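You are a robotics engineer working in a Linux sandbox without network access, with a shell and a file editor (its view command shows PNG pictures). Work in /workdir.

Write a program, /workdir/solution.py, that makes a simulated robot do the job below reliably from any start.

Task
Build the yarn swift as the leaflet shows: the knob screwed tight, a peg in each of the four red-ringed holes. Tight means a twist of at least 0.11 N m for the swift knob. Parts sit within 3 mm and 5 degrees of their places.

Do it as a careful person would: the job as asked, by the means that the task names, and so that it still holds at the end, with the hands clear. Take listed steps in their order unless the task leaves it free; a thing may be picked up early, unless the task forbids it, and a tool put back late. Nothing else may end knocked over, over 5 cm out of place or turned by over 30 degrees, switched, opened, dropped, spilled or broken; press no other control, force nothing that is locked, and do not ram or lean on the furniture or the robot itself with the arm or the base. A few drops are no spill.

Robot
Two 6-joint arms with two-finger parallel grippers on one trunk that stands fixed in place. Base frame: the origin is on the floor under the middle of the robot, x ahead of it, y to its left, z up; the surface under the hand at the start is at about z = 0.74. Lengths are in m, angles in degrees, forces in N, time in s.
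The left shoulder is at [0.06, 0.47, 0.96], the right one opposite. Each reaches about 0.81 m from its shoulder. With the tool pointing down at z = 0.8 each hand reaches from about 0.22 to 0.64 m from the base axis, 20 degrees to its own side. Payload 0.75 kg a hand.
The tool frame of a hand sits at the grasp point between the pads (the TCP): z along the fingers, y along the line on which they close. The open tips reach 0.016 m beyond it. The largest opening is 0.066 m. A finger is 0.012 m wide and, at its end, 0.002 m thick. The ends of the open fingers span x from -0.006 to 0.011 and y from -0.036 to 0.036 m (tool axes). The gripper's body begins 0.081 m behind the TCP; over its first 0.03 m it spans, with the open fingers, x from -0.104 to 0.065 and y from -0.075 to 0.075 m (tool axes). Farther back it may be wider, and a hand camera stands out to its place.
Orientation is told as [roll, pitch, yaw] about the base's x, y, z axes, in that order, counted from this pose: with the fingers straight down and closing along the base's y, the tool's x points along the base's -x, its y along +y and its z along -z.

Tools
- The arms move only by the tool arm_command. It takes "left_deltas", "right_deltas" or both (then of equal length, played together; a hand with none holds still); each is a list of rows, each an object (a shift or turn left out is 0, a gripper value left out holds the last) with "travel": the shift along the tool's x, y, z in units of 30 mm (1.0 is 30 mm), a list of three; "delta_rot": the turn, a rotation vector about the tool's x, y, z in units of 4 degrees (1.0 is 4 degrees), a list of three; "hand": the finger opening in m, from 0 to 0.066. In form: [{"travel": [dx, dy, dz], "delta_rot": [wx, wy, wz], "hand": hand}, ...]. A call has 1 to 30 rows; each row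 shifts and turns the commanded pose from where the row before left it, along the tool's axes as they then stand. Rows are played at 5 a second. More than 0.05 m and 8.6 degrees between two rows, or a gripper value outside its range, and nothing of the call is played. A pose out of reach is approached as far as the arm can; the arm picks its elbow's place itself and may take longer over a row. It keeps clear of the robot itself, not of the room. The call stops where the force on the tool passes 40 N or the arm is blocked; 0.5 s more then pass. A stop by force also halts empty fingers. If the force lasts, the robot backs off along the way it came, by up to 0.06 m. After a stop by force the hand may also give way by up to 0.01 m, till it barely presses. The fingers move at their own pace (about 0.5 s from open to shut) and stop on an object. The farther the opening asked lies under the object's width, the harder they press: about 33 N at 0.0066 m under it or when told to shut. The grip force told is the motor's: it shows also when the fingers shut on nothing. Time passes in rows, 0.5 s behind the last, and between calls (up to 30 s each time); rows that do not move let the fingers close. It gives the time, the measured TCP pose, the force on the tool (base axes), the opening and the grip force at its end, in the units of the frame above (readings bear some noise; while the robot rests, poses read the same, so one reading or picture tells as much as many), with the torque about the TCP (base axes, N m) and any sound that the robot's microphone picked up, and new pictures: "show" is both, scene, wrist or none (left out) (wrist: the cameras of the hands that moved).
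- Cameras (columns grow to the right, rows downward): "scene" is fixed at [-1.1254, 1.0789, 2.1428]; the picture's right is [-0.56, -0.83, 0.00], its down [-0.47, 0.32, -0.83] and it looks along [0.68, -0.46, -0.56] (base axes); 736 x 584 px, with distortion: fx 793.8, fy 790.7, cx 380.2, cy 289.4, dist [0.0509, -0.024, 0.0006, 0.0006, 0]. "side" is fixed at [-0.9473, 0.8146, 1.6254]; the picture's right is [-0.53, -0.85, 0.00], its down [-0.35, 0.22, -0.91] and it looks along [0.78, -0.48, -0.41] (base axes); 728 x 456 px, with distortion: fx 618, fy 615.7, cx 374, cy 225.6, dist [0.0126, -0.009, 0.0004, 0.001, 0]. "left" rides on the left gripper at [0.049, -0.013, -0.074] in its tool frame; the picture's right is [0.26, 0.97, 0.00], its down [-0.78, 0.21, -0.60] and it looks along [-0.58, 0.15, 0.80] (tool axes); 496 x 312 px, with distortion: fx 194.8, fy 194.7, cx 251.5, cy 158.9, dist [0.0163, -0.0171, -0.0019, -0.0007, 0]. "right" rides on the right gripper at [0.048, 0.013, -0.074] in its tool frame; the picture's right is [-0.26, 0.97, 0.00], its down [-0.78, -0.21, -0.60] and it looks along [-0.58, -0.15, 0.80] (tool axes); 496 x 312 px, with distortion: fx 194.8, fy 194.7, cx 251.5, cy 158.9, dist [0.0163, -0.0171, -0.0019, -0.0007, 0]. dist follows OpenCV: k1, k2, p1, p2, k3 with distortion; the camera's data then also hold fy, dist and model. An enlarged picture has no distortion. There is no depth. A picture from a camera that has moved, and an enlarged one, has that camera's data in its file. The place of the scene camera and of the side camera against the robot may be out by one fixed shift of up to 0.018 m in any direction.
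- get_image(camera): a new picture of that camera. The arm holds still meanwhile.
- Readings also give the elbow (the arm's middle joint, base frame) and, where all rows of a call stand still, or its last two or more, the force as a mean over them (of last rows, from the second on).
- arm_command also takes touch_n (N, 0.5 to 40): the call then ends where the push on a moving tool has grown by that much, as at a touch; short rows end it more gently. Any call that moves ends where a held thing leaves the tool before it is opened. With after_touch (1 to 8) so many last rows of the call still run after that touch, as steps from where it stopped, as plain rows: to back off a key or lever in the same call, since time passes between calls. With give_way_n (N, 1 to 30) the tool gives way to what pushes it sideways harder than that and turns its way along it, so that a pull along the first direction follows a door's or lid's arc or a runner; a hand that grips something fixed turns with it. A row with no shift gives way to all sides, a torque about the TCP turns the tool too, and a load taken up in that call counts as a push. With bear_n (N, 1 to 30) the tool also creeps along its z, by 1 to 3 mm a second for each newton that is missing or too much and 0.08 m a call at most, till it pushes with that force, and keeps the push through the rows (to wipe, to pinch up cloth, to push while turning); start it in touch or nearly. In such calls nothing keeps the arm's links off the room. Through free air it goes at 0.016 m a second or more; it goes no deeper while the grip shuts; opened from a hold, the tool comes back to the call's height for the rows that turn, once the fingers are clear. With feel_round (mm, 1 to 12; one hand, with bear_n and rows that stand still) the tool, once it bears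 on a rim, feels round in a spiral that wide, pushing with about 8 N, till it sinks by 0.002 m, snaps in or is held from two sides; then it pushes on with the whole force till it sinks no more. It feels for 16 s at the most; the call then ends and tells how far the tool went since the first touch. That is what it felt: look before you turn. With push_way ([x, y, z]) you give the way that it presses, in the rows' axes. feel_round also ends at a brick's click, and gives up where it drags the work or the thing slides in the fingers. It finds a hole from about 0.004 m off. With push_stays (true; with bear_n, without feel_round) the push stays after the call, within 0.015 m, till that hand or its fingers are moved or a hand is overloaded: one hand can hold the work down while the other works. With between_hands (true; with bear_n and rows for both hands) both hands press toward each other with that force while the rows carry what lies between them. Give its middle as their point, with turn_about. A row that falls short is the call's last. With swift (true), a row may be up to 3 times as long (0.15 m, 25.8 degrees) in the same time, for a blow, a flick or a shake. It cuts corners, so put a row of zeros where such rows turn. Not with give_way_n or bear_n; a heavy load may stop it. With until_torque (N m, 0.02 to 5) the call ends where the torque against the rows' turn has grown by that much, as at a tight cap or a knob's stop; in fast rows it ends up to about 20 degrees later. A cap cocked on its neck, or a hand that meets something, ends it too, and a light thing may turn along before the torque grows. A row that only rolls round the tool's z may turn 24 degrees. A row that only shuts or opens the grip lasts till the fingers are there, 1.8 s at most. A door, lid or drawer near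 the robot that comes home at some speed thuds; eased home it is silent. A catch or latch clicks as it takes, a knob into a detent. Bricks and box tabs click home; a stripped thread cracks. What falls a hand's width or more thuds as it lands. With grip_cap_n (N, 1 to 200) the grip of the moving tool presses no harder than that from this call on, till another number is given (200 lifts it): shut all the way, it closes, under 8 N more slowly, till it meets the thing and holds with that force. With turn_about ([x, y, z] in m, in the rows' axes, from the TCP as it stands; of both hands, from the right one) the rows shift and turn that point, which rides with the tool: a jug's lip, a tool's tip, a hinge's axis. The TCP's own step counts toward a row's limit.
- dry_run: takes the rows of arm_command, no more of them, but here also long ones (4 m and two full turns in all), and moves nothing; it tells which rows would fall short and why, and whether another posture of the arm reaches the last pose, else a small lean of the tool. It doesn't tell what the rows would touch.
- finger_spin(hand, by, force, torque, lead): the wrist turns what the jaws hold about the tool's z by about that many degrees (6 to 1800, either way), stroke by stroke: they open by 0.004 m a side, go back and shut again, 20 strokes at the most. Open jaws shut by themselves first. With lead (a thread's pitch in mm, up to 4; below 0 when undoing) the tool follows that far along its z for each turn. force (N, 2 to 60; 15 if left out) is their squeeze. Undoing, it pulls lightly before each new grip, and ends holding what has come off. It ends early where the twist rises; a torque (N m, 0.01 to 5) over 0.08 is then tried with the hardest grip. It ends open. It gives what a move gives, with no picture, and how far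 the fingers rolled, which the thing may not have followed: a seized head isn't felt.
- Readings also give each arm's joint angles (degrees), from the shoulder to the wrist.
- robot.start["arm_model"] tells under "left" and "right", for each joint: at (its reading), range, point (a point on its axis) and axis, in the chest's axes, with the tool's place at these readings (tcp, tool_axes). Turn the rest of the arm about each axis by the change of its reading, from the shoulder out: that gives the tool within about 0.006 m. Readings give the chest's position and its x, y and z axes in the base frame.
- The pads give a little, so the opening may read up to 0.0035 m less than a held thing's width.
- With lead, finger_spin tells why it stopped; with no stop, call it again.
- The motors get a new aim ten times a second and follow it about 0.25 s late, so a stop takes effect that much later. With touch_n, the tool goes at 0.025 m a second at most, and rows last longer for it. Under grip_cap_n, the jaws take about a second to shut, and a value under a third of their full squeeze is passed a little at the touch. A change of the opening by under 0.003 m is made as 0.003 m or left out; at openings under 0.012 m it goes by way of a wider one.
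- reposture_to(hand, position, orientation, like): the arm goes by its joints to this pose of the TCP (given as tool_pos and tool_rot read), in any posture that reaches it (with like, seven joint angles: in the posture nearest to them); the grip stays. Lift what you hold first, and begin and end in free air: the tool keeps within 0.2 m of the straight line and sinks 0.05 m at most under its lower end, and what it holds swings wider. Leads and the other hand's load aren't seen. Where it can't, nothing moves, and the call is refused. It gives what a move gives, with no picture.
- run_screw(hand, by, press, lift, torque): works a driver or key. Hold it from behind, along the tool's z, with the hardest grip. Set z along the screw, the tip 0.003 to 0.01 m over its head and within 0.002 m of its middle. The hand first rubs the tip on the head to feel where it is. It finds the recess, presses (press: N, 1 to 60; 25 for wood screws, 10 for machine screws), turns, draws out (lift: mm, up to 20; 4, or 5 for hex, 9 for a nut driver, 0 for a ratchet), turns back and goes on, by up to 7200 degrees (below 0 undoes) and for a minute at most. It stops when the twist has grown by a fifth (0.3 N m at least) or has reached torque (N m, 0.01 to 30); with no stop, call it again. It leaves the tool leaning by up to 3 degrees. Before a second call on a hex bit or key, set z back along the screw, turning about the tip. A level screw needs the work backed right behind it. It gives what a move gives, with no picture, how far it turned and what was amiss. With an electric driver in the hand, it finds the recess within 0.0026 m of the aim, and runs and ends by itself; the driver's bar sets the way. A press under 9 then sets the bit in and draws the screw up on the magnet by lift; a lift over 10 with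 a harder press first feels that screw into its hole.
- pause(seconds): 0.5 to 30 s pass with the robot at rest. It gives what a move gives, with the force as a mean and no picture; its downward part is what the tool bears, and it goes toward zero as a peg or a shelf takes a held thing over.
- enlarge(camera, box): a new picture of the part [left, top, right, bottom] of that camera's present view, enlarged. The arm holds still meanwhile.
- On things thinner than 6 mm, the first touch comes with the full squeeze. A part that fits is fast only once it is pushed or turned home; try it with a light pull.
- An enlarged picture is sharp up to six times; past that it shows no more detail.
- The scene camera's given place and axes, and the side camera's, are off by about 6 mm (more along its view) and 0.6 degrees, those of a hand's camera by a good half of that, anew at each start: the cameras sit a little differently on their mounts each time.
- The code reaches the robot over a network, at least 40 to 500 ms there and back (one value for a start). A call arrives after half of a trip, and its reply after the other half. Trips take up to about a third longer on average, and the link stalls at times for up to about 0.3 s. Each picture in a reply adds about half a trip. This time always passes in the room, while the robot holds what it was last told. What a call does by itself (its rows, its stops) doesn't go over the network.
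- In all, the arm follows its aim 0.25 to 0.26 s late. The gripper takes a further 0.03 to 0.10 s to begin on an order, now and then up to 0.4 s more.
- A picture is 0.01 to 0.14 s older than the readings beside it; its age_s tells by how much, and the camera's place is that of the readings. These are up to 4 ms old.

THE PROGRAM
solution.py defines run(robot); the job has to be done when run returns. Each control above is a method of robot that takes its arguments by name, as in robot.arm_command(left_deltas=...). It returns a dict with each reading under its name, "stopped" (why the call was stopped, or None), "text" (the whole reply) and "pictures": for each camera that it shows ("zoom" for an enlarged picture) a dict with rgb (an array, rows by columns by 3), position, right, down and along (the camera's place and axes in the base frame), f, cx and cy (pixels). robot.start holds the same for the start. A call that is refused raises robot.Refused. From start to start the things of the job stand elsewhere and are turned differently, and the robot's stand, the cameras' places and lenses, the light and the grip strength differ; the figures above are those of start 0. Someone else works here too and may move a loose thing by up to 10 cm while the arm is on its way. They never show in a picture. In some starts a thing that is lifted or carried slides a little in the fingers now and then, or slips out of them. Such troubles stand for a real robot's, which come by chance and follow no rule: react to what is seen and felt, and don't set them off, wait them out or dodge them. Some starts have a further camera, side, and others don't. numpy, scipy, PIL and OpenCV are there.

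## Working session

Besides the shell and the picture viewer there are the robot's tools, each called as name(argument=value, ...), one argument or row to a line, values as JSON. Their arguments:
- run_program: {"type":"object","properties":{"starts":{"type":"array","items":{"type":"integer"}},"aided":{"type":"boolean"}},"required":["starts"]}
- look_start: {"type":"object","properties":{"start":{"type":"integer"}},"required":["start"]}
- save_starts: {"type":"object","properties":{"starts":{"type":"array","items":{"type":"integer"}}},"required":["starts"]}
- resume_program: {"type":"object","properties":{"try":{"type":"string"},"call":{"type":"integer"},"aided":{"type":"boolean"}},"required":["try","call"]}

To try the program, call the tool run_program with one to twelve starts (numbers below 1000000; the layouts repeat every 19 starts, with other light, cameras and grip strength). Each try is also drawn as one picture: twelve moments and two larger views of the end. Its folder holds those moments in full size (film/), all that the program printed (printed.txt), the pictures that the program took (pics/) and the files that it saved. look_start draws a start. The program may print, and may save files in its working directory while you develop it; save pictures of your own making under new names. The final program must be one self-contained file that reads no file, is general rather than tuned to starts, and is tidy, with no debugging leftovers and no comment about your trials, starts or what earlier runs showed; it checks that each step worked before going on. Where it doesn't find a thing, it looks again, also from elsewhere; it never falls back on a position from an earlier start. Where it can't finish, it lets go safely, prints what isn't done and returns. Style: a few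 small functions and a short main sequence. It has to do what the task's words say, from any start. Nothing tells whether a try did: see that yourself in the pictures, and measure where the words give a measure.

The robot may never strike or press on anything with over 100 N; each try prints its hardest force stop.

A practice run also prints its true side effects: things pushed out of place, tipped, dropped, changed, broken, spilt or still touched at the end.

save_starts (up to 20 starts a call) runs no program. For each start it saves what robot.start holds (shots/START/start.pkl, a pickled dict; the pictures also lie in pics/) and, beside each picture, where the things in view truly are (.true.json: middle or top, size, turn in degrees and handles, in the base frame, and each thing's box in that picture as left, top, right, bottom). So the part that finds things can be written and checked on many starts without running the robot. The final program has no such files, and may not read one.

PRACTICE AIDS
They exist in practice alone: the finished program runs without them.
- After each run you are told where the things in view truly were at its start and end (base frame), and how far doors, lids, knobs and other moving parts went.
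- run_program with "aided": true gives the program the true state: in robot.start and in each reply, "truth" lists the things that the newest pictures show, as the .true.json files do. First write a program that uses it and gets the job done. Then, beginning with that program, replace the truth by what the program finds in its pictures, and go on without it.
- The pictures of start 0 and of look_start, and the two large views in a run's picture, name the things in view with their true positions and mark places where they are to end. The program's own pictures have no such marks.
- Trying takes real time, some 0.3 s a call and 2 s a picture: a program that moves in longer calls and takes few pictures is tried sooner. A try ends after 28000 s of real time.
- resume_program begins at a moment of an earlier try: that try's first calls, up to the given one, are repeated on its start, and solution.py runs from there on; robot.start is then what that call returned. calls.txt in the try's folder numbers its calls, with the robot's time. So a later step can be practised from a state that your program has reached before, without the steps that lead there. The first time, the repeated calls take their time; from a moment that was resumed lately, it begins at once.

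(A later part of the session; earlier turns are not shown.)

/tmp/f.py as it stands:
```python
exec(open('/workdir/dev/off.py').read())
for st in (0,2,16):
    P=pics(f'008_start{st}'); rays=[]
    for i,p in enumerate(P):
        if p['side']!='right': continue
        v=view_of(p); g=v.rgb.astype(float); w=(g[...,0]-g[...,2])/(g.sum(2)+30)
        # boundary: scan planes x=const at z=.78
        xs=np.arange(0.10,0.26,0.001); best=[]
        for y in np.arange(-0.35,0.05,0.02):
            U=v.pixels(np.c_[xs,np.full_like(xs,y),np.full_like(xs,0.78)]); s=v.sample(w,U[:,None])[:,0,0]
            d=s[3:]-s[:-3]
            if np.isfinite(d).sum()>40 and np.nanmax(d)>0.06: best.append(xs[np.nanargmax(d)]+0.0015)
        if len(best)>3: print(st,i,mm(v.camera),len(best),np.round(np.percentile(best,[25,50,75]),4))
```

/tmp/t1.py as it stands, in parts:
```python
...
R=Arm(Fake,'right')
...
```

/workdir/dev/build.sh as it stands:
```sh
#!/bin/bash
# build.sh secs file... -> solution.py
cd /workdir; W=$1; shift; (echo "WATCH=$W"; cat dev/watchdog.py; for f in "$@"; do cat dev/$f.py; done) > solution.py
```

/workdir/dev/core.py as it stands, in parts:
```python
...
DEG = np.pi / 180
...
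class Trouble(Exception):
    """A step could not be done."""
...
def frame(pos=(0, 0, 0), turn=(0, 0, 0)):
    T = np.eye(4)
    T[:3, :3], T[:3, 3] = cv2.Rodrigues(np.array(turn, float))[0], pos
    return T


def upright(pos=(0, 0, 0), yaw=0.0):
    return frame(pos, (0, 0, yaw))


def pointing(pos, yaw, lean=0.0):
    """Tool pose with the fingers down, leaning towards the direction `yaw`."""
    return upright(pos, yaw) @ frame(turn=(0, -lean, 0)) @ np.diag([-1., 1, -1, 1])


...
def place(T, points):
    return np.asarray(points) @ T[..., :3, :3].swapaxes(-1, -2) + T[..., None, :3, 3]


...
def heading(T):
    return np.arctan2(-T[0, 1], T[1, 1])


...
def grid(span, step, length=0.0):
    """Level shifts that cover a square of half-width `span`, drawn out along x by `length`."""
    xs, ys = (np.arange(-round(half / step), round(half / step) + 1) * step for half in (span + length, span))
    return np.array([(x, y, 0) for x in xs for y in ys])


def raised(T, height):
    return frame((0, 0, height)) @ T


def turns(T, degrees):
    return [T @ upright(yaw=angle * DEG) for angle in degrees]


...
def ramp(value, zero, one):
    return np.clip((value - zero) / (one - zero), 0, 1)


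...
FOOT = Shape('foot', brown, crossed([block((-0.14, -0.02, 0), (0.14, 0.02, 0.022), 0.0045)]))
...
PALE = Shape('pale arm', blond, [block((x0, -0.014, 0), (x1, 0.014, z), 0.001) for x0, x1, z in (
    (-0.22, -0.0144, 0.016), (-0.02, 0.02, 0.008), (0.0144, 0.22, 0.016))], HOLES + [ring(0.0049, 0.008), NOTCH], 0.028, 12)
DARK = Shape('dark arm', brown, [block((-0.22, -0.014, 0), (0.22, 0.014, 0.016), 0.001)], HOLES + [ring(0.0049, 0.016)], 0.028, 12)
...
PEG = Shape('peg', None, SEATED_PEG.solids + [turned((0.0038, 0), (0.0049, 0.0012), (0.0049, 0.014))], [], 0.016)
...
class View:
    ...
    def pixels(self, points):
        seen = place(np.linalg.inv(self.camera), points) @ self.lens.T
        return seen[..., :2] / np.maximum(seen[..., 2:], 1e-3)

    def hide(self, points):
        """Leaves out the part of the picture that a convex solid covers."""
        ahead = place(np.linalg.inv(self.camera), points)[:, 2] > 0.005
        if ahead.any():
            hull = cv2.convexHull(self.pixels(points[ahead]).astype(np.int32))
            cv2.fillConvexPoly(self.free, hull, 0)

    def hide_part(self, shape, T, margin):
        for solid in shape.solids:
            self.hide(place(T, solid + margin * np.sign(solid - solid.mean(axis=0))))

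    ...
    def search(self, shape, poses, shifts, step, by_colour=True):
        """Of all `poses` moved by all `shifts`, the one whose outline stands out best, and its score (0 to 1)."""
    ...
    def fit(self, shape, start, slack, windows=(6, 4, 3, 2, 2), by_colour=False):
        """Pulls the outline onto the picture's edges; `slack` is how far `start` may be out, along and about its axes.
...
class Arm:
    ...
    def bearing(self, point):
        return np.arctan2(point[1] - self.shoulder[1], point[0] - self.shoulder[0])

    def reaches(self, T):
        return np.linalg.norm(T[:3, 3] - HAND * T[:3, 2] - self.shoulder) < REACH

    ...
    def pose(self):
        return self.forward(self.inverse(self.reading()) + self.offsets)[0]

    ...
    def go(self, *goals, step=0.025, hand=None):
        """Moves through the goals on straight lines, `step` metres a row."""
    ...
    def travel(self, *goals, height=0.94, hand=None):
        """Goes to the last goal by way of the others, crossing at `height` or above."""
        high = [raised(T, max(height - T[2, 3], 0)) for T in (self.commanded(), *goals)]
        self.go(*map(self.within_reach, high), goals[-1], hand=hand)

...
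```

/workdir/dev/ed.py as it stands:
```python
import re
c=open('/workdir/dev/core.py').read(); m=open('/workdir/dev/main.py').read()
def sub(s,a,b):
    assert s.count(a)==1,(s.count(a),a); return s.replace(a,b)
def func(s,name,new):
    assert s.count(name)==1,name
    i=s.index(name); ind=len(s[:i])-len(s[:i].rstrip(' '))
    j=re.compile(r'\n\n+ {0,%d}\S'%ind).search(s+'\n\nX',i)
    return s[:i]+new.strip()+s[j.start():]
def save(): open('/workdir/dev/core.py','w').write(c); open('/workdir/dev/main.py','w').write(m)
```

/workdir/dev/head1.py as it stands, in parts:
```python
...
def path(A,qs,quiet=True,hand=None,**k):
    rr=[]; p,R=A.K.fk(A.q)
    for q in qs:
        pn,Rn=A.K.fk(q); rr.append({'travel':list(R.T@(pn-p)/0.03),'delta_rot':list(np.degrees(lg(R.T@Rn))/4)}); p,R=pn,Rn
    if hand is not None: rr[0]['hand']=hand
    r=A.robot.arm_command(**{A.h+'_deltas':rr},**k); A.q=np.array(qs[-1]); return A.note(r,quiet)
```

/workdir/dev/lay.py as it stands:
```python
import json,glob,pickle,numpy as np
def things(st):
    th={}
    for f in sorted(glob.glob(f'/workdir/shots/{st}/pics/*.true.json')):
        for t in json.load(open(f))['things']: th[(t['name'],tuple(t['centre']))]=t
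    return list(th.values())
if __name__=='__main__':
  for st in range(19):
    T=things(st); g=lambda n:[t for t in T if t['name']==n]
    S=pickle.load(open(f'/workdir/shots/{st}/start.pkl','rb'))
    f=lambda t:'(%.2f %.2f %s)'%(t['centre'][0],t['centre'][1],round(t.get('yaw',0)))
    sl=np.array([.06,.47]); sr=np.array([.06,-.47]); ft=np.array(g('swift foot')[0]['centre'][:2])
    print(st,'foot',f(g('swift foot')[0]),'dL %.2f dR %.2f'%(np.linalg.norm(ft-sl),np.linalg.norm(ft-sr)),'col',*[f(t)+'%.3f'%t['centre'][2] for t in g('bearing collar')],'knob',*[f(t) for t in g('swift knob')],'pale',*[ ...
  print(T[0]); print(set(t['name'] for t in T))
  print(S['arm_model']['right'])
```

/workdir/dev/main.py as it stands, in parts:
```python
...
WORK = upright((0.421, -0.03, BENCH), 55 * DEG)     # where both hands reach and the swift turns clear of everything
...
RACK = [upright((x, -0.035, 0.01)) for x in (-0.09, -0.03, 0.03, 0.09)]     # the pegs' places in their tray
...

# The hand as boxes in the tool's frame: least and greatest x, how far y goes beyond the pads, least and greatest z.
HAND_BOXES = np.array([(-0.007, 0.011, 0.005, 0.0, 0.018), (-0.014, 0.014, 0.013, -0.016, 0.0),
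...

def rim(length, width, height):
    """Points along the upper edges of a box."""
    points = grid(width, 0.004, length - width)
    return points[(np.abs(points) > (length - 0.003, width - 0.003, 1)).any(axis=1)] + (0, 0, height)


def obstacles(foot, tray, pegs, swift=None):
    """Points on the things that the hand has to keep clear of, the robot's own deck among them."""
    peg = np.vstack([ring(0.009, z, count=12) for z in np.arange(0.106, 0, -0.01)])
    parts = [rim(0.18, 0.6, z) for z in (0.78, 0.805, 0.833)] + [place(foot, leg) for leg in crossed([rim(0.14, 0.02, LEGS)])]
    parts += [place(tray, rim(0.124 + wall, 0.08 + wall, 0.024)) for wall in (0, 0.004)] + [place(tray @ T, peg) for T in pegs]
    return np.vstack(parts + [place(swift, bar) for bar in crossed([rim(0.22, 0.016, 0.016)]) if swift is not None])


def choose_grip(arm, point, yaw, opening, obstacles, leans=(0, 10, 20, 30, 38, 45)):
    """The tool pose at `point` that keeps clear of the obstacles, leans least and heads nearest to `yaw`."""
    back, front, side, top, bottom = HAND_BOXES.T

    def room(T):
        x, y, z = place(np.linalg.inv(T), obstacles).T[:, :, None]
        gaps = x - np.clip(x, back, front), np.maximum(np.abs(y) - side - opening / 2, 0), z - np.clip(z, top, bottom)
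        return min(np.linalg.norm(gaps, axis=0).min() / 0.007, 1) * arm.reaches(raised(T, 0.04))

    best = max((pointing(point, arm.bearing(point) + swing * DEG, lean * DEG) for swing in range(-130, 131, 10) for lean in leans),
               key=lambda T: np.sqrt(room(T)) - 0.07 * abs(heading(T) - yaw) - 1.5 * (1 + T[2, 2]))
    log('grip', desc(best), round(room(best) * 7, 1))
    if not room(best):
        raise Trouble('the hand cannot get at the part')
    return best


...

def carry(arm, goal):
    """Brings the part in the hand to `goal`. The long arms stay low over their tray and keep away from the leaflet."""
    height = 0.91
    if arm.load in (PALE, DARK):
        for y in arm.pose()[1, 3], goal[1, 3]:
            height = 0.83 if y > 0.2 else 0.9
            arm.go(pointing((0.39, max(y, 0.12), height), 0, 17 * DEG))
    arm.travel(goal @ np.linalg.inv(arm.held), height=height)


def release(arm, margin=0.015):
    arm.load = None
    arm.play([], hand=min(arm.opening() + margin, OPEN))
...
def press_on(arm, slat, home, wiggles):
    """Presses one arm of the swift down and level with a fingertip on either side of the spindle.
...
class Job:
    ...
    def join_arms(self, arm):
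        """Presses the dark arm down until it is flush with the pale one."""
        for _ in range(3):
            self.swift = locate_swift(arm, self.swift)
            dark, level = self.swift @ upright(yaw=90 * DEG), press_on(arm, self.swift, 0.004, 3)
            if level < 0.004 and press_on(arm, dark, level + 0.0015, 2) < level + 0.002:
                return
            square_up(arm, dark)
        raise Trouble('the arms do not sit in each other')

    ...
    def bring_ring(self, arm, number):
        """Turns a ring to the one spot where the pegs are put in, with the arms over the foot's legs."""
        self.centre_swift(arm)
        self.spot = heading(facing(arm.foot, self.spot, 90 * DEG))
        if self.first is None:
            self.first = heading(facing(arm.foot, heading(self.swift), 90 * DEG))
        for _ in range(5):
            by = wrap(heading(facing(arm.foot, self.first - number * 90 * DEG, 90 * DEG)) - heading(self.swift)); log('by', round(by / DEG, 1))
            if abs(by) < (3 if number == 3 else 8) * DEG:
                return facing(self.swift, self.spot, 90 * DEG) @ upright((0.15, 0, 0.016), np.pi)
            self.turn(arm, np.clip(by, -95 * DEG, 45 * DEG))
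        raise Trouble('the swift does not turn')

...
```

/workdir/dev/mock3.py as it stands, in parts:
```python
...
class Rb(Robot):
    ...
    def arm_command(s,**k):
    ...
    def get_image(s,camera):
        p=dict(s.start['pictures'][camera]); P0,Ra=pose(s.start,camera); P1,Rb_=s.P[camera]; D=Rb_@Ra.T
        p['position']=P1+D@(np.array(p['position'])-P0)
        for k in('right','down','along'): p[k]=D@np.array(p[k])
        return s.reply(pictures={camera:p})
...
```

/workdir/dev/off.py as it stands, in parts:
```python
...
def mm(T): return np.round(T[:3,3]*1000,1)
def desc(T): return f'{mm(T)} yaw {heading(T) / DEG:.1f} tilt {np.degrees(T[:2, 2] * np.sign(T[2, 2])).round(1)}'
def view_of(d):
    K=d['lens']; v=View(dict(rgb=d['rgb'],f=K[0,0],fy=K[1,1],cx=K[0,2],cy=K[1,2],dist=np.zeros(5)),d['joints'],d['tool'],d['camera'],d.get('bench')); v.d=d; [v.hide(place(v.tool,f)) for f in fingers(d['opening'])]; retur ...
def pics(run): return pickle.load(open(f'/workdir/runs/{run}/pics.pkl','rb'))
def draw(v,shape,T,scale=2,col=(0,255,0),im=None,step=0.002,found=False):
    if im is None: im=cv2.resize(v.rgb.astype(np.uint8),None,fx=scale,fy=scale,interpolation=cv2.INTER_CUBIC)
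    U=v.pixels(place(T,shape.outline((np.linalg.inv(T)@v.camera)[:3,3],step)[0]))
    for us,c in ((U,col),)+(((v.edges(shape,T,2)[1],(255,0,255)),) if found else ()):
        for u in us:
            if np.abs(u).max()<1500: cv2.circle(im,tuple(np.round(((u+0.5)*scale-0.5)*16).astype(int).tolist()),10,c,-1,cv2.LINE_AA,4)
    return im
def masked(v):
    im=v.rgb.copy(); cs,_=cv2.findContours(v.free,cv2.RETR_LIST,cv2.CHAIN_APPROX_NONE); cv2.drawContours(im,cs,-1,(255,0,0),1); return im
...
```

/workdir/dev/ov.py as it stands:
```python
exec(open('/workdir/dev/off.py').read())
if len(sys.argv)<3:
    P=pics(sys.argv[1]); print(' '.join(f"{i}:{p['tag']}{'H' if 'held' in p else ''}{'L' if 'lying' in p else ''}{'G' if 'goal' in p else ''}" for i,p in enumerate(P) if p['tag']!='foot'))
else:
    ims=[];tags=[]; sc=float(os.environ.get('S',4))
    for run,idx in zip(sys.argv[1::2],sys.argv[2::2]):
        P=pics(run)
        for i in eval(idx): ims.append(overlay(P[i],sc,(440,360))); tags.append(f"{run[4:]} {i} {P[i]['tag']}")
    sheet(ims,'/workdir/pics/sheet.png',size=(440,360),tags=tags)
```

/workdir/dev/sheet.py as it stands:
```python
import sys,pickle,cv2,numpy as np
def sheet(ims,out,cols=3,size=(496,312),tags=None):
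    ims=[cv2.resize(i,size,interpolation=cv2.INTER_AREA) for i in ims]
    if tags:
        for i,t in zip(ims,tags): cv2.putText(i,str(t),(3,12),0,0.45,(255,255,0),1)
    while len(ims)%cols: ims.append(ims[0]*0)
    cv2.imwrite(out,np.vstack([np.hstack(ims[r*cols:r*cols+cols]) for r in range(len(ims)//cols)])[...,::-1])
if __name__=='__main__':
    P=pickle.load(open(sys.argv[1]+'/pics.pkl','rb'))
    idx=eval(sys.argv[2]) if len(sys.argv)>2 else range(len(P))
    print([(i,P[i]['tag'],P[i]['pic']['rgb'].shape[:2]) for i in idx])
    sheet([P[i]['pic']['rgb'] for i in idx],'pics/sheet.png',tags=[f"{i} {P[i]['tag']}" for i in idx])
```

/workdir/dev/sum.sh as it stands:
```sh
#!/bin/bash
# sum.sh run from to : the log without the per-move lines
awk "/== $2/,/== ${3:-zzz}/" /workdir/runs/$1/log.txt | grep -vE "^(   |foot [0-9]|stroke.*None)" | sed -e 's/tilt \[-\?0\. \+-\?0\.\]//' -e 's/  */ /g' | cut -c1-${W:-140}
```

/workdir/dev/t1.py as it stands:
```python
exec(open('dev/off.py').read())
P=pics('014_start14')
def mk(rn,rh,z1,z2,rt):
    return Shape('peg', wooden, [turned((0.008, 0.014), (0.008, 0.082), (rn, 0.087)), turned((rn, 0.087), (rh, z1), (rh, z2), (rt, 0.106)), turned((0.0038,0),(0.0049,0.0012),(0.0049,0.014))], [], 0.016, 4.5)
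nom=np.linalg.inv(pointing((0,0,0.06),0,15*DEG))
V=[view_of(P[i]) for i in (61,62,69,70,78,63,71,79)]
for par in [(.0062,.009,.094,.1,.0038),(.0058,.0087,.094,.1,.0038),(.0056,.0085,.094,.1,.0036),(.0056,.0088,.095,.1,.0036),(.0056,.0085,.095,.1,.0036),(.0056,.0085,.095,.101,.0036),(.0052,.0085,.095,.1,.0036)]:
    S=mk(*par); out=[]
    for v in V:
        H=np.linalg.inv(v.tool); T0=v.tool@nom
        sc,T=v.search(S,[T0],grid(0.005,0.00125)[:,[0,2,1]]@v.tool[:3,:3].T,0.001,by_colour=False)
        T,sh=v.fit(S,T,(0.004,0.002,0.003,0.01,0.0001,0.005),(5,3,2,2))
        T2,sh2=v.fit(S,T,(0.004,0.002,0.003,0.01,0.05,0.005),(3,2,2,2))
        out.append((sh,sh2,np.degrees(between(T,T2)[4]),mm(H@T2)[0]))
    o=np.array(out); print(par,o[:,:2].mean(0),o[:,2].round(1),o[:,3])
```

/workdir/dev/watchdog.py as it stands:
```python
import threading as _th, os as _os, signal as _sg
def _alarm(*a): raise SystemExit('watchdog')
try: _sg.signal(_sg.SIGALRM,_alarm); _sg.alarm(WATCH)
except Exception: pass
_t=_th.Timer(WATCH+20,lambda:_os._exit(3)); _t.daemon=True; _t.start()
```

```bash
cd /workdir && cat > /tmp/e9.py <<'EOF'
exec(open('/workdir/dev/ed.py').read())
i=m.index("# The hand as boxes"); j=m.index("def rim(")
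m=m[:i]+'''# The hand from its tips up, in the tool's frame: from what z on it spans which x, and how far y goes beyond the pads.
HAND_STEPS = np.array([(0.018, -0.007, 0.011, 0.005), (0.0, -0.014, 0.014, 0.013), (-0.016, -0.02, 0.02, 0.02),
                       (-0.035, -0.03, 0.03, 0.03), (-0.063, 0.0, 0.067, 0.01), (-0.081, -0.04, 0.04, 0.052),
                       (-0.105, -0.104, 0.067, 0.052)])


'''+m[j:]
m=func(m,"def choose_grip(",'''def choose_grip(arm, point, yaw, opening, obstacles, leans=(0, 10, 20, 30, 38, 45)):
    """The tool pose at `point` that keeps clear of the obstacles, leans least and heads nearest to `yaw`."""
    bottom, back, front, side = HAND_STEPS.T

    def room(T):
        x, y, z = place(np.linalg.inv(T), obstacles).T[:, :, None]
        gap = np.max([back - x, x - front, np.abs(y) - side - opening / 2, z - bottom], axis=0).min()
        return ramp(gap, -0.003, 0.006) * arm.reaches(raised(T, 0.04))

    best = max((pointing(point, arm.bearing(point) + swing * DEG, lean * DEG) for swing in range(-130, 131, 5) for lean in leans),
               key=lambda T: np.sqrt(room(T)) - 0.04 * abs(heading(T) - yaw) - (1 + T[2, 2]))
    log('grip', desc(best), round(room(best) * 9 - 3, 1))
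    if not room(best):
        raise Trouble('the hand cannot get at the part')
    return best
''')
m=func(m,"def carry(",'''def carry(arm, goal):
    """Brings the part in the hand to `goal`.

    The long arms stay low over their tray and keep away from the leaflet; a peg goes round those that stand."""
    height, tool = 0.91, goal @ np.linalg.inv(arm.held)
    if arm.load in (PALE, DARK):
        for y in arm.pose()[1, 3], goal[1, 3]:
            height = 0.83 if y > 0.2 else 0.9
            arm.go(pointing((0.39, max(y, 0.12), height), 0, 17 * DEG))
    by_way_of = [frame((0.32, -0.26, height) - tool[:3, 3]) @ tool] * (arm.load is PEG)
    arm.travel(*by_way_of, tool, height=height)
''')
m=sub(m,"press_on(arm, self.swift, 0.004, 3)\n            if level < 0.004 and","press_on(arm, self.swift, 0.006, 3)\n            if level < 0.0075 and")
m=sub(m,"(3 if number == 3 else 8)","(2.5 if number == 3 else 8)")
save()
EOF
python3 /tmp/e9.py; cat >> /tmp/t1.py <<'EOF'
def log(*a): print(*a)
tray=upright((.4196,-.3385,.7403),9.1*DEG)
for p in ([.3091,-.3179,.7676],[.3074,-.3183,.766],[.3068,-.3195,.7655],[.305,-.32,.765]):
    p=np.array(p); t0=time.time(); choose_grip(R,p,R.bearing(p),0.045,obstacles(WORK,tray,RACK,upright((.416,-.03,.782),-11.6*DEG))); print(time.time()-t0)
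EOF
python3 /tmp/t1.py | grep -v "tilt \[-\?0\. \+-\?0\.\] 6.0" | sed 's/  */ /g' | grep -vE "^L (1[0-9]|[4-9])"
```

```text
021_start23 collar 6.3 grip [ 571.9 -158.3 764.4] yaw 31.3 tilt [-8.5 -5.2] 6.0
021_start25 knob 0.4 grip [ 481.2 -288.1 765.7] yaw 98.4 tilt [-0. -0.] 3.3
021_start35 collar 4.4 grip [ 484.3 -319.1 769.6] yaw 74.6 tilt [-0. -0.] 5.5
021_start36 collar 5.2 grip [ 448.9 -324.9 769.4] yaw -79.5 tilt [-1.8 9.8] 6.0
022_start42 collar 6.6 grip [ 574.3 -159.4 763.2] yaw 31.1 tilt [-8.5 -5.1] 6.0
022_start43 collar 7.0 grip [ 567. -177.4 765.8] yaw 30.0 tilt [-8.6 -5. ] 6.0
022_start45 knob 1.5 grip [ 329. -160.2 764.3] yaw 44.0 tilt [-14.1 -13.6] 5.9
022_start49 collar 3.7 grip [ 331.8 -346.6 769.7] yaw -95.6 tilt [-0. -0.] 5.7
022_start50 knob 1.2 grip [ 328.7 -346.6 765.4] yaw 39.7 tilt [-0. -0.] 1.6
022_start55 collar 5.2 grip [ 450.8 -324.4 770. ] yaw -79.6 tilt [-1.8 9.8] 6.0
022_start55 knob 0.0 grip [ 309.1 -317.9 767.6] yaw 6.4 tilt [-19.5 -2.2] 1.2
L 0 59.0 6.0 | 56.8 6.0 | 55.1 6.0 | 93.8 6.0 |0.16
L 1 57.5 6.0 | 55.6 6.0 | 59.1 6.0 | 92.9 6.0 |0.16
L 2 58.8 6.0 | 60.0 6.0 | 61.0 6.0 | 96.7 6.0 |0.16
L 3 60.0 6.0 | 57.7 6.0 | 56.0 6.0 | 94.7 6.0 |0.16
grip [ 309.1 -317.9 767.6] yaw 6.4 tilt [-19.5 -2.2] 1.2
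0.2108778953552246
grip [ 307.4 -318.3 766. ] yaw 6.5 tilt [-19.5 -2.2] 0.6
0.21242547035217285
grip [ 306.8 -319.5 765.5] yaw 6.4 tilt [-19.5 -2.2] -0.4
0.21497750282287598
grip [ 305. -320. 765.] yaw -3.5 tilt [-9.9 0.6] -2.0
0.20387911796569824
```

```bash
cd /workdir && for s in 42 68 63; do echo "-- $s"; W=120 dev/sum.sh 023_start$s "foot" | grep -B4 TROUBLE; done; grep -E "^(stroke.*stopped|creep|== peg 1)" runs/023_start{42,49,50,40,58,63,68,72}/log.txt | sed -e 's/runs.023_start//' -e 's/\/log.txt//' | awk '/stroke/{printf "\n%s S(%s) ", substr($1,1,2), $0~/x/?"":""} /creep/{printf "%s ", $2}'; echo; for s in 42 55 49 50 40 57 58 60 63 68 72; do awk '/== peg 1/,0' runs/023_start$s/log.txt | grep -m1 "^foot at" | sed -e 's/.*yaw//' | awk '{printf "%.0f ", ($1+360)%90}'; done
```

```text
-- 42
lying dark arm 0.57 0.93 [599.3 447.5 746.6] yaw -0.4 tilt [ 0. -0.]
held dark arm 0.51 0.8 [-0.3 1.06 0.29] [-0. 0.07 -0.16] [-19.9 1.1 26.1]
held dark arm 0.56 0.91 [ 0.35 -0.02 -0.45] [-0. -0.07 -0.02] [-20.1 1. 26.7]
foot at 0.24 0.21 [426. -33.2 740. ] yaw -33.0 [-0.1 -0.5 0. ]
TROUBLE the foot is not where it was 434.2
-- 68
== foot 0.0 0.0 0
CAL left [441.2 68. 740. ] yaw 77.1 [-0.39 0.06 0.05 1.07 -0.3 -0.96] [-0.2 1.2 1.1] 10.2 2
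TROUBLE the foot has gone out of sight 48.6
--
lying dark arm 0.55 0.85 [479.8 376.5 747.3] yaw 1.7 
held dark arm 0.53 0.86 [ 0.33 0.44 -1.24] [ 0. -0.23 0.05] [-18.4 0.4 27. ]
held dark arm 0.49 0.79 [ 0.17 0.15 -0.28] [ 0. -0.07 -0. ] [-18.5 0.6 27.3]
foot at 0.24 0.29 [421.3 -27.8 740. ] yaw -35.2 [0.3 0.5 0. ]
TROUBLE the foot is not where it was 574.2
-- 63
lying knob 0.95 0.66 [ 481. -288.1 744.1] yaw 0.1 
tray 0.75 0.91 [ 522.9 -345.7 740. ] yaw 6.3 
grip [ 481. -288.1 766.6] yaw 93.4 3.5
lying knob 0.41 0.28 [ 469.6 -292.7 743.1] yaw 93.4 tilt [ 0. -0.]
TROUBLE the knob is not where it was 556.3

42 S() 0.19 0.25 0.45 
49 S() 0.26 
50 S() 0.16 0.21 0.1 0.26 
40 S() 0.19 0.53 
58 S() 0.13 0.22 0.46 
63 S() 0.14 0.39 
68 S() 0.17 0.36 
72 S() 0.21 0.29 
48 70 55 34 70 86 28 82 52 6 48 
```

```bash
cd /workdir && ls runs/023_start60; grep -n "until_torque" runs/023_start60/calls.txt | tail -3 | cut -c1-400; grep -ci "crack" runs/02*/calls.txt | grep -v ":0"; for f in runs/02[23]_start*/log.txt; do awk '/== dark arm/,/== joint/' $f | grep -A1 "^held" | grep "^foot at" | awk '{printf "%s/%s ", $3,$4}'; done; echo; python3 dev/ov.py 023_start42 | tr ' ' '\n' | grep dark | tr '\n' ' '; python3 dev/ov.py 023_start68 | tr ' ' '\n' | grep dark | tr '\n' ' '
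```

```text
calls.txt
film
film.png
log.txt
pics
pics.pkl
printed.txt
rec.pkl
solution.py
0.31/0.18 0.29/0.13 0.31/0.31 0.35/0.15 0.42/0.43 0.35/0.27 0.38/0.29 0.37/0.19 0.33/0.22 0.42/0.41 0.48/0.48 0.24/0.21 0.26/0.14 0.26/0.16 0.38/0.33 0.43/0.35 0.42/0.32 0.31/0.29 0.39/0.31 0.33/0.23 0.42/0.44 0.24/0.29 0.26/0.09 0.36/0.2 
34:dark 35:dark 36:dark 37:dark 38:dark 39:dark 40:dark 41:dark 42:dark 43:dark 44:dark 45:dark 46:dark 47:dark 44:dark 45:dark 46:dark 47:dark 48:dark 49:dark 50:dark 51:dark 52:dark 53:dark 54:dark 55:dark 56:dark 
```

```bash
cd /workdir && tail -3 runs/023_start60/calls.txt | cut -c1-300; cat > /tmp/t4.py <<'EOF'
exec(open('/workdir/dev/off.py').read())
ims=[];tags=[]
for run in ('023_start42','023_start68'):
    P=pics(run)
    i=[i for i,p in enumerate(P) if p['tag']=='dark arm' and 'held' in p and 'lying' in p][0]; d=P[i]; v=view_of(d)
    v.hide_part(DARK,d['held'][1],0.0005); pale=[p['lying'][1] for p in P[:i] if 'lying' in p and p['lying'][0]=='pale arm'][-1]
    sw=upright(d['lying'][2][:3,3]+(0,0,0.042),-11*DEG); v.hide_part(PALE,sw,0.003)
    ims.append(draw(v,FOOT,d['lying'][1],1.3,im=cv2.resize(masked(v),None,fx=1.3,fy=1.3),step=0.004)); tags.append(run)
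sheet(ims,'/workdir/pics/sheet.png',size=(645,405),tags=tags)
EOF
python3 /tmp/t4.py
```

```text
820 1291.6 s get_image
821 1293.4 s arm_command
822 1295.2 s reposture_to
```

View /workdir/pics/sheet.png

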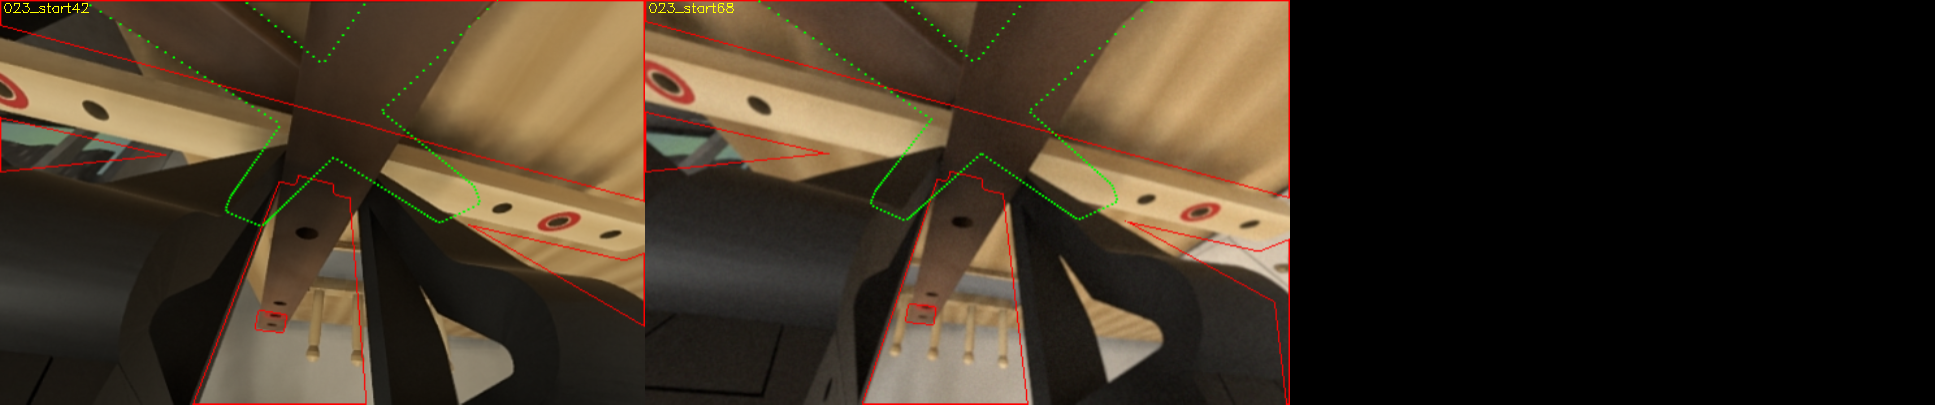

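```bash
cd /workdir && cat > /tmp/e10.py <<'EOF'
exec(open('/workdir/dev/ed.py').read())
c=func(c,"def hide(",'''def hide(self, points):
        """Leaves out the part of the picture that a convex solid covers."""
        depth = place(np.linalg.inv(self.camera), points)[:, 2:] - 0.005
        ahead = depth[:, 0] > 0
        if ahead.any():
            share = depth[ahead, None] / (depth[ahead, None] - depth[~ahead])
            cuts = points[ahead, None] * (1 - share) + points[~ahead] * share
            seen = self.pixels(np.vstack([points[ahead], *cuts]))
            cv2.fillConvexPoly(self.free, cv2.convexHull(seen.astype(np.int32)), 0)
''')
save()
EOF
python3 /tmp/e10.py; cat > /tmp/t5.py <<'EOF'
exec(open('/workdir/dev/off.py').read())
for run in [os.path.basename(r) for r in sorted(glob.glob('/workdir/runs/023_start*'))]:
    P=pics(run); print(run,end=' ')
    for tag,shape in (('pale arm',PALE),('dark arm',DARK)):
        i=[i for i,p in enumerate(P) if p['tag']==tag and 'held' in p and 'lying' in p][0]; d=P[i]; v=view_of(d)
        v.hide_part(shape,d['held'][1],0.0005); old,prior=d['lying'][1:]
        if shape is DARK: v.hide_part(PALE,upright(prior[:3,3]+(0,0,0.042),-11*DEG),0.003)
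        found=v.search(FOOT,turns(prior,(-3,0,3)),grid(0.02,0.004),0.005)[1]
        kept,moved=(v.fit(FOOT,T,(s,s,1e-4,1e-3,1e-3,0.05),by_colour=True) for T,s in ((prior,0.0004),(found,0.0204)))
        gone=v.fit(FOOT,frame((0.03,0.04,0))@prior,(0.0004,0.0004,1e-4,1e-3,1e-3,0.05),by_colour=True)
        print('|',round(kept[1],2),round(moved[1],2),round(gone[1],2),(mm(old)-mm(prior))[:2],(mm(kept[0])-mm(prior))[:2],end=' ')
    print()
EOF
python3 /tmp/t5.py | sed 's/  */ /g'; grep -h "SEAT [pdc]" runs/023_start*/log.txt | grep -v peg | sed -e 's/\[ */[/' -e 's/ arm//' | awk '{printf "%s:%s/%s ", substr($2,1,1),$4,$7} END{print ""}'; grep -c SQUARE runs/023_start*/log.txt | grep -v ":0"
```

```text
023_start40 | 0.84 0.88 0.33 [0.5 0.3] [0.5 0.3] | 0.84 0.82 0.18 [-0.2 -0.1] [-0.2 -0.1] 
023_start42 | 0.83 0.83 0.19 [ 0.2 -0.2] [ 0.2 -0.2] | 0.43 0.48 0.04 [-0.1 -0.5] [-0.2 -0.2] 
023_start45 | 0.85 0.85 0.37 [-0.1 0.1] [-0.1 0.1] | 0.47 0.51 0.06 [0. 0.] [-0.1 -0.2] 
023_start49 | 0.88 0.83 0.24 [ 0. -0.2] [-0.1 -0.2] | 0.69 0.56 0.03 [ 0. -0.2] [-0.1 -0.2] 
023_start50 | 0.81 0.77 0.37 [0. 0.] [0. 0.] | 0.7 0.63 0.07 [-0.1 -0.4] [-0.1 -0.4] 
023_start55 | 0.85 0.85 0.35 [0. 0.] [0. 0.] | 0.75 0.68 0.04 [-0.1 0.6] [0. 0.6] 
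023_start57 | 0.84 0.84 0.25 [-0.3 -0.4] [-0.3 -0.4] | 0.6 0.61 0.02 [0.1 0.2] [0.1 0.1] 
023_start58 | 0.77 0.7 0.29 [0.2 0.1] [0.2 0.1] | 0.67 0.48 0.14 [-0.2 0.2] [0. 0.2] 
023_start60 | 0.73 0.79 0.36 [-0.3 -0.2] [-0.3 -0.1] | 0.54 0.46 0.01 [-0.3 0.4] [ 0. -0.1] 
023_start63 | 0.85 0.76 0.35 [-0.5 -0.4] [-0.5 -0.4] | 0.78 0.48 0.08 [0.2 0.6] [0. 0.6] 
023_start68 | 0.73 0.75 0.21 [-1. -0.1] [-1. -0.1] | 0.49 0.58 0.07 [0.3 0.5] [0.3 0.4] 
023_start72 | 0.82 0.82 0.36 [0.1 0. ] [0.1 0. ] | 0.69 0.6 0.06 [-0.4 0. ] [-0.4 0. ] 
c:0/-0.7 p:0/1.4 d:0/5.1 c:0/-0.6 p:0/-0.4 d:0/0.6 c:0/0.5 p:0/0.6 d:0/0.6 c:0/0.1 p:0/-0.1 d:0/0.0 c:0/0.0 p:0/-0.4 d:0/-0.3 c:0/-0.6 p:0/-0.1 d:0/0.9 c:0/0.0 p:0/0.3 d:0/6.9 c:0/0.0 p:0/0.9 d:0/0.8 c:0/-0.1 p:0/0.7 d:0/-1.0 c:0/-0.3 p:0/1.0 d:0/1.5 c:0/-0.9 p:0/0.4 d:0/6.1 c:0/0.5 p:0/1.4 d:0/9.2 
runs/023_start45/log.txt:18
runs/023_start68/log.txt:1
```

```bash
cd /workdir && awk '/SEAT knob/,/== peg 1/' runs/023_start55/log.txt | tail -14 | sed -e 's/  */ /g' -e 's/tilt \[[^]]*\]//' | cut -c1-150; grep -n " 8[0-9][0-9]\.[0-9] s\| 9[0-9][0-9]\.[0-9] s" runs/023_start55/calls.txt | awk -F: '{print $2}' | awk '$2>880 && $2<935' | tr '\n' ';'; ls shots
```

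```text
stroke [417.8 -27.8 818.8] yaw -81.7  0.06 0.0299 135 None
 r 0 931.0 at [417.9 -27.8 819. ] yaw -81.9  lag [ -3.8 -3.4 -17.8] [-0.1 -1.6 -0.4 0. 0.1 -0. ] F [-0.1, -0.8, -1.2] open 0.0418 
 r 1 935.8 at [418.6 -28.6 820. ] yaw -172.2  lag [ -3. -4.1 -17.5] [ 0. -1.5 -0.4 0.1 0.1 -0.2] F [4.4, 4.5, 0.2] open 0.0299 
stroke [417.7 -27.5 819.8] yaw -81.5  0.03 0.0299 135 None
 r 0 942.3 at [418.1 -27.6 819.9] yaw -81.6  lag [ -3.6 -3.2 -17.6] [-0.1 -1.5 -0.5 0. 0.3 0.3] F [3.9, 4.6, -0.4] open 0.0418 
 r 1 947.0 at [419. -27.6 821.3] yaw -172.1  lag [ -2.6 -3.2 -16.2] [-0. -1.6 -0. 0.1 -0.1 -0.1] F [3.9, 5.1, 2.1] open 0.0299 
stroke [416.3 -25.3 821.1] yaw -32.1  -0.18 0.0299 85 stopped in row 20 (right hand): the torque grew by the amount asked; the commanded pose is now t
creep 0.2
creep 0.2
creep 0.52
 r 0 956.8 at [411.8 -22. 821. ] yaw -39.8  lag [-4.5 3.3 -0.1] [-0.6 -0. 0.1 -0. -0.1 0.7] F [-3.9, -4.6, -1.0] open 0.066 
 r 1 958.1 at [412.2 -17.9 829.5] yaw -39.1  lag [ -4. -1.6 -14.9] [-0.2 -1.3 -0.3 0.1 0.1 0.5] F [1.4, 1.5, -3.6] open 0.066 
 r 9 960.9 at [406.9 -23.9 880.5] yaw -39.0  lag [ -4.1 -0.9 -13.9] [-0.3 -1. -0.7 0.2 0.2 0.5] F [0.6, 1.1, -4.9] open 0.066 
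== peg 1 511.8 960.9 944
504 884.3 s arm_command;505 885.6 s arm_command;506 888.8 s arm_command;507 890.5 s arm_command;508 896.4 s arm_command;509 897.6 s arm_command;510 900.9 s arm_command;511 902.1 s arm_command;512 907.6 s arm_command;513 908.8 s arm_command;514 912.0 s arm_command;515 913.3 s arm_command;516 918.7 s arm_command;517 919.8 s arm_command;518 923.0 s arm_command;519 924.2 s arm_command;520 929.7 s arm_command;521 931.0 s arm_command;522 934.4 s arm_command;0
1
10
11
12
13
14
15
16
17
18
2
3
4
5
6
7
8
9
```

```bash
cd /workdir && awk '$2>944 && $2<958' runs/023_start55/calls.txt; cat > dev/x6.py <<'EOF'
def run(robot):
    out = open('log.txt', 'w')
    def show(tag, r):
        t = {t['name']: t for t in robot.get_image(camera='scene').get('truth', []) + robot.get_image(camera='right').get('truth', [])}
        print(tag, 'J6', r['right_joint angles'][6], 'Tz', r['right_wrist_torque'][2], 'F', r['right_force'], 'z', r['right_tool_pos'][2], r['right_opening'],
              [(t[n].get('yaw'), t[n]['foot_top_z'][0]) if n in t else None for n in ('swift foot', 'swift knob')], r['stopped'] or '', 'CRACK' * ('crack' in r['text']), file=out, flush=True)
    def roll(by, n=1): return robot.arm_command(right_deltas=[{'delta_rot': [0, 0, by / 4]}] * n + [{}])
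    show('start', robot.start)
    show('60', roll(12, 5)); show('120', roll(12, 5))
    for k in range(8): show('+6', roll(6))
    show('press', robot.arm_command(right_deltas=[{'travel': [0, 0, 0.2]}] * 4 + [{}]))
    for k in range(16):
        r = roll(2); show('+2', r)
        if r['right_wrist_torque'][2] > 0.42: break
EOF
dev/build.sh 1500 x6
```

```text
526 945.5 s arm_command
527 947.0 s arm_command
528 952.5 s arm_command
529 953.5 s arm_command
530 954.5 s arm_command
531 955.5 s arm_command
532 956.8 s arm_command
```

resume_program(
  try="023_start55",
  call=527,
  aided=true,
)

```text
start 55: the program ran to its end; ended at 976 s after 56 calls; force stops 0; side effects: swift knob is still touched; picture: runs/024_start55/film.png
truly, at the start (base frame, m): swift foot middle [0.467, -0.004, 0.775], turned 86.0 degrees; bearing collar middle [0.446, -0.324, 0.756], turned 29.0 degrees; pale swift arm middle [0.497, 0.375, 0.754], turned 10.0 degrees; dark swift arm middle [0.486, 0.44, 0.754], turned 10.0 degrees; yarn peg middle [0.33, -0.389, 0.803], turned -81.0 degrees; yarn peg middle [0.389, -0.379, 0.803], turned -81.0 degrees; yarn peg middle [0.449, -0.369, 0.803], turned -81.0 degrees; yarn peg middle [0.508, -0.359, 0.803], turned -81.0 degrees; swift knob middle [0.303, -0.317, 0.757], turned 26.0 degrees; peg tray middle [0.413, -0.339, 0.752], turned -81.0 degrees
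truly, at the end (base frame, m): swift foot middle [0.414, -0.027, 0.775], turned 27.0 degrees; bearing collar middle [0.415, -0.027, 0.772], turned 177.0 degrees; pale swift arm middle [0.414, -0.027, 0.79], turned 52.0 degrees; dark swift arm middle [0.414, -0.027, 0.79], turned -37.0 degrees; yarn peg middle [0.33, -0.389, 0.803], turned -81.0 degrees; yarn peg middle [0.389, -0.379, 0.803], turned -81.0 degrees; yarn peg middle [0.449, -0.369, 0.803], turned -81.0 degrees; yarn peg middle [0.508, -0.359, 0.803], turned -81.0 degrees; swift knob middle [0.414, -0.027, 0.811], turned 58.0 degrees; peg tray middle [0.413, -0.339, 0.752], turned -81.0 degrees; pink napkin middle [0.355, 0.781, 0.76], its own corners [[0.352, 0.769, 0.74], [0.341, 0.728, 0.741], [0.415, 0.724, 0.741], [0.378, 0.856, 0.741]], 20% lying open; long tray middle [0.492, 0.408, 0.745], turned -80.0 degrees; leaflet middle [0.797, 0.01, 0.873], turned -108.0 degrees; yellow napkin middle [0.545, 0.738, 0.754], its own corners [[0.605, 0.829, 0.752], [0.556, 0.774, 0.741], [0.474, 0.628, 0.742], [0.518, 0.803, 0.741]], 29% lying open
```

```bash
cd /workdir && cut -c1-140 runs/024_start55/log.txt
```

```text
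start J6 -134.9 Tz 0.01 F [3.1, 5.3, 1.9] z 0.8166 0.0299 [(31.0, 0.74), (-124.0, 0.8)]  
60 J6 -75.4 Tz 0.02 F [2.3, 3.1, 0.4] z 0.8164 0.0299 [(31.0, 0.74), (176.0, 0.8)]  
120 J6 -15.5 Tz 0.11 F [-1.2, -1.7, 0.1] z 0.8163 0.0299 [(31.0, 0.74), (116.0, 0.8)]  
+6 J6 -9.3 Tz 0.02 F [-6.3, -7.6, -0.6] z 0.8163 0.0299 [(31.0, 0.74), (110.0, 0.8)]  
+6 J6 -3.5 Tz 0.02 F [-6.8, -8.4, 0.5] z 0.8164 0.0299 [(31.0, 0.74), (104.0, 0.8)]  
+6 J6 2.7 Tz 0.08 F [5.1, 5.9, 1.5] z 0.8162 0.0299 [(30.0, 0.74), (97.0, 0.8)]  
+6 J6 8.9 Tz -0.01 F [-0.7, -2.4, -0.5] z 0.817 0.0299 [(27.0, 0.74), (91.0, 0.8)]  
+6 J6 14.4 Tz 0.05 F [4.2, 5.7, 0.7] z 0.8164 0.0299 [(27.0, 0.74), (86.0, 0.8)]  
+6 J6 20.3 Tz 0.06 F [2.2, 3.1, 0.1] z 0.8164 0.0299 [(27.0, 0.74), (80.0, 0.8)]  
+6 J6 26.1 Tz 0.14 F [3.5, 3.8, 0.0] z 0.8165 0.0299 [(27.0, 0.74), (74.0, 0.8)]  
+6 J6 31.7 Tz 0.17 F [-2.1, -3.6, -0.5] z 0.8165 0.0299 [(27.0, 0.74), (69.0, 0.8)]  
press J6 32.4 Tz 0.07 F [-4.7, -6.5, 20.8] z 0.8142 0.0299 [(27.0, 0.74), (69.0, 0.8)]  
+2 J6 33.6 Tz 0.16 F [-12.4, -16.0, 17.5] z 0.8141 0.0299 [(27.0, 0.74), (67.0, 0.8)]  
+2 J6 35.7 Tz 0.19 F [-12.8, -16.3, 18.3] z 0.8141 0.0299 [(27.0, 0.74), (65.0, 0.8)]  
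+2 J6 37.8 Tz 0.22 F [-13.9, -16.3, 18.6] z 0.8139 0.0299 [(27.0, 0.74), (63.0, 0.8)]  
+2 J6 39.7 Tz 0.23 F [-13.4, -17.2, 18.4] z 0.8138 0.0299 [(27.0, 0.74), (61.0, 0.8)]  
+2 J6 41.7 Tz 0.23 F [-12.1, -16.9, 18.2] z 0.8138 0.0299 [(27.0, 0.74), (59.0, 0.8)]  
+2 J6 43.5 Tz 0.25 F [-4.7, -7.1, 20.0] z 0.8137 0.0299 [(27.0, 0.74), (58.0, 0.8)]  
+2 J6 43.6 Tz 0.51 F [-2.8, -4.2, 19.1] z 0.8139 0.0299 [(27.0, 0.74), (58.0, 0.8)]  
```

```bash
cd /workdir; for f in runs/02[123]_start*/log.txt; do grep "^held" $f | sed -e 's/ arm//' -e 's/\[ */[/g' | tr -d '[]' | awk -v f=${f:5:11} '{if ($7<-5 || $5>6 || $5<-6) printf "%s %s dx=%s dz=%s pitch=%s; ", f,$2,$5,$7,$9}'; done; echo; grep -l "left the\|leaves\|no longer" runs/0*/log.txt; grep -h "TROUBLE the .* arm" runs/02*/log.txt | cut -c1-150 | sort | uniq -c | sort -rn | head; W=130 dev/sum.sh 023_start40 "collar" | grep -E "^held" | cut -c1-62 | head -12
```

```text
021_start30 dark dx=1.78 dz=-5.64 pitch=3.72; 022_start40 dark dx=0.25 dz=-14.18 pitch=-0.24; 022_start43 pale dx=-0.42 dz=-7.32 pitch=3.76; 022_start50 peg dx=6.61 dz=-1.21 pitch=-0.; 023_start40 dark dx=0.91 dz=-7.48 pitch=4.39; 
runs/008_start16/log.txt
runs/017_start2/log.txt
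runs/022_start40/log.txt
      1 TROUBLE the right arm cannot reach [ 0.64 -0.16  0.82] 377.5
      1 TROUBLE the right arm cannot reach [ 0.64 -0.16  0.82] 311.6
      1 TROUBLE the right arm cannot reach [ 0.64 -0.16  0.82] 246.0
      1 TROUBLE the right arm cannot reach [ 0.54 -0.04  0.84] 982.4
      1 TROUBLE the right arm cannot reach [ 0.54 -0.04  0.84] 1200.0
      1 TROUBLE the right arm cannot reach [ 0.54 -0.04  0.84] 1184.0
      1 TROUBLE the right arm cannot reach [ 0.54 -0.04  0.84] 1168.0
      1 TROUBLE the right arm cannot reach [ 0.54 -0.04  0.84] 1152.0
      1 TROUBLE the right arm cannot reach [ 0.53 -0.04  0.84] 946.6
      1 TROUBLE the right arm cannot reach [ 0.53 -0.04  0.84] 931.3
held collar 0.59 0.85 [ 0.19 0.13 -0.46] [0. 0. 0.] [ 1.7 0.1 
held collar 0.59 0.88 [-0.07 0.07 0.1 ] [0. 0. 0.] [ 1.8 0.2 1
held collar 0.54 0.77 [ 0. -0.02 0.2 ] [0. 0. 0.] [ 1.8 0.2 19
held pale arm 0.53 0.8 [ 0.11 -0.79 -1.03] [ 0. -0.32 -0.03] [
held pale arm 0.46 0.71 [ 0.67 0.03 -0.39] [-0. 0.08 -0. ] [-1
held pale arm 0.46 0.7 [-0.27 -0.07 0.28] [ 0. 0.05 -0. ] [-11
held dark arm 0.51 0.79 [ 0.96 -0.53 0.11] [-0. 0.04 -0.1 ] [-
held dark arm 0.52 0.83 [ 0.91 -0.03 -7.48] [-0.07 4.39 -0.11]
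held dark arm 0.45 0.86 [ 2.91 -0.33 3.93] [ 0.04 -5.69 -0.66]
held knob 0.6 0.67 [ 0.23 -0.14 0.4 ] [0. 0. 0.] [-0.1 -0.1 21
held knob 0.56 0.61 [-0.16 0.06 0.17] [-0. 0. -0.] [ 0.1 -0.1 
held knob 0.54 0.6 [-0.02 0.11 0.21] [-0. 0. 0.] [ 0.1 0. 21. 
```

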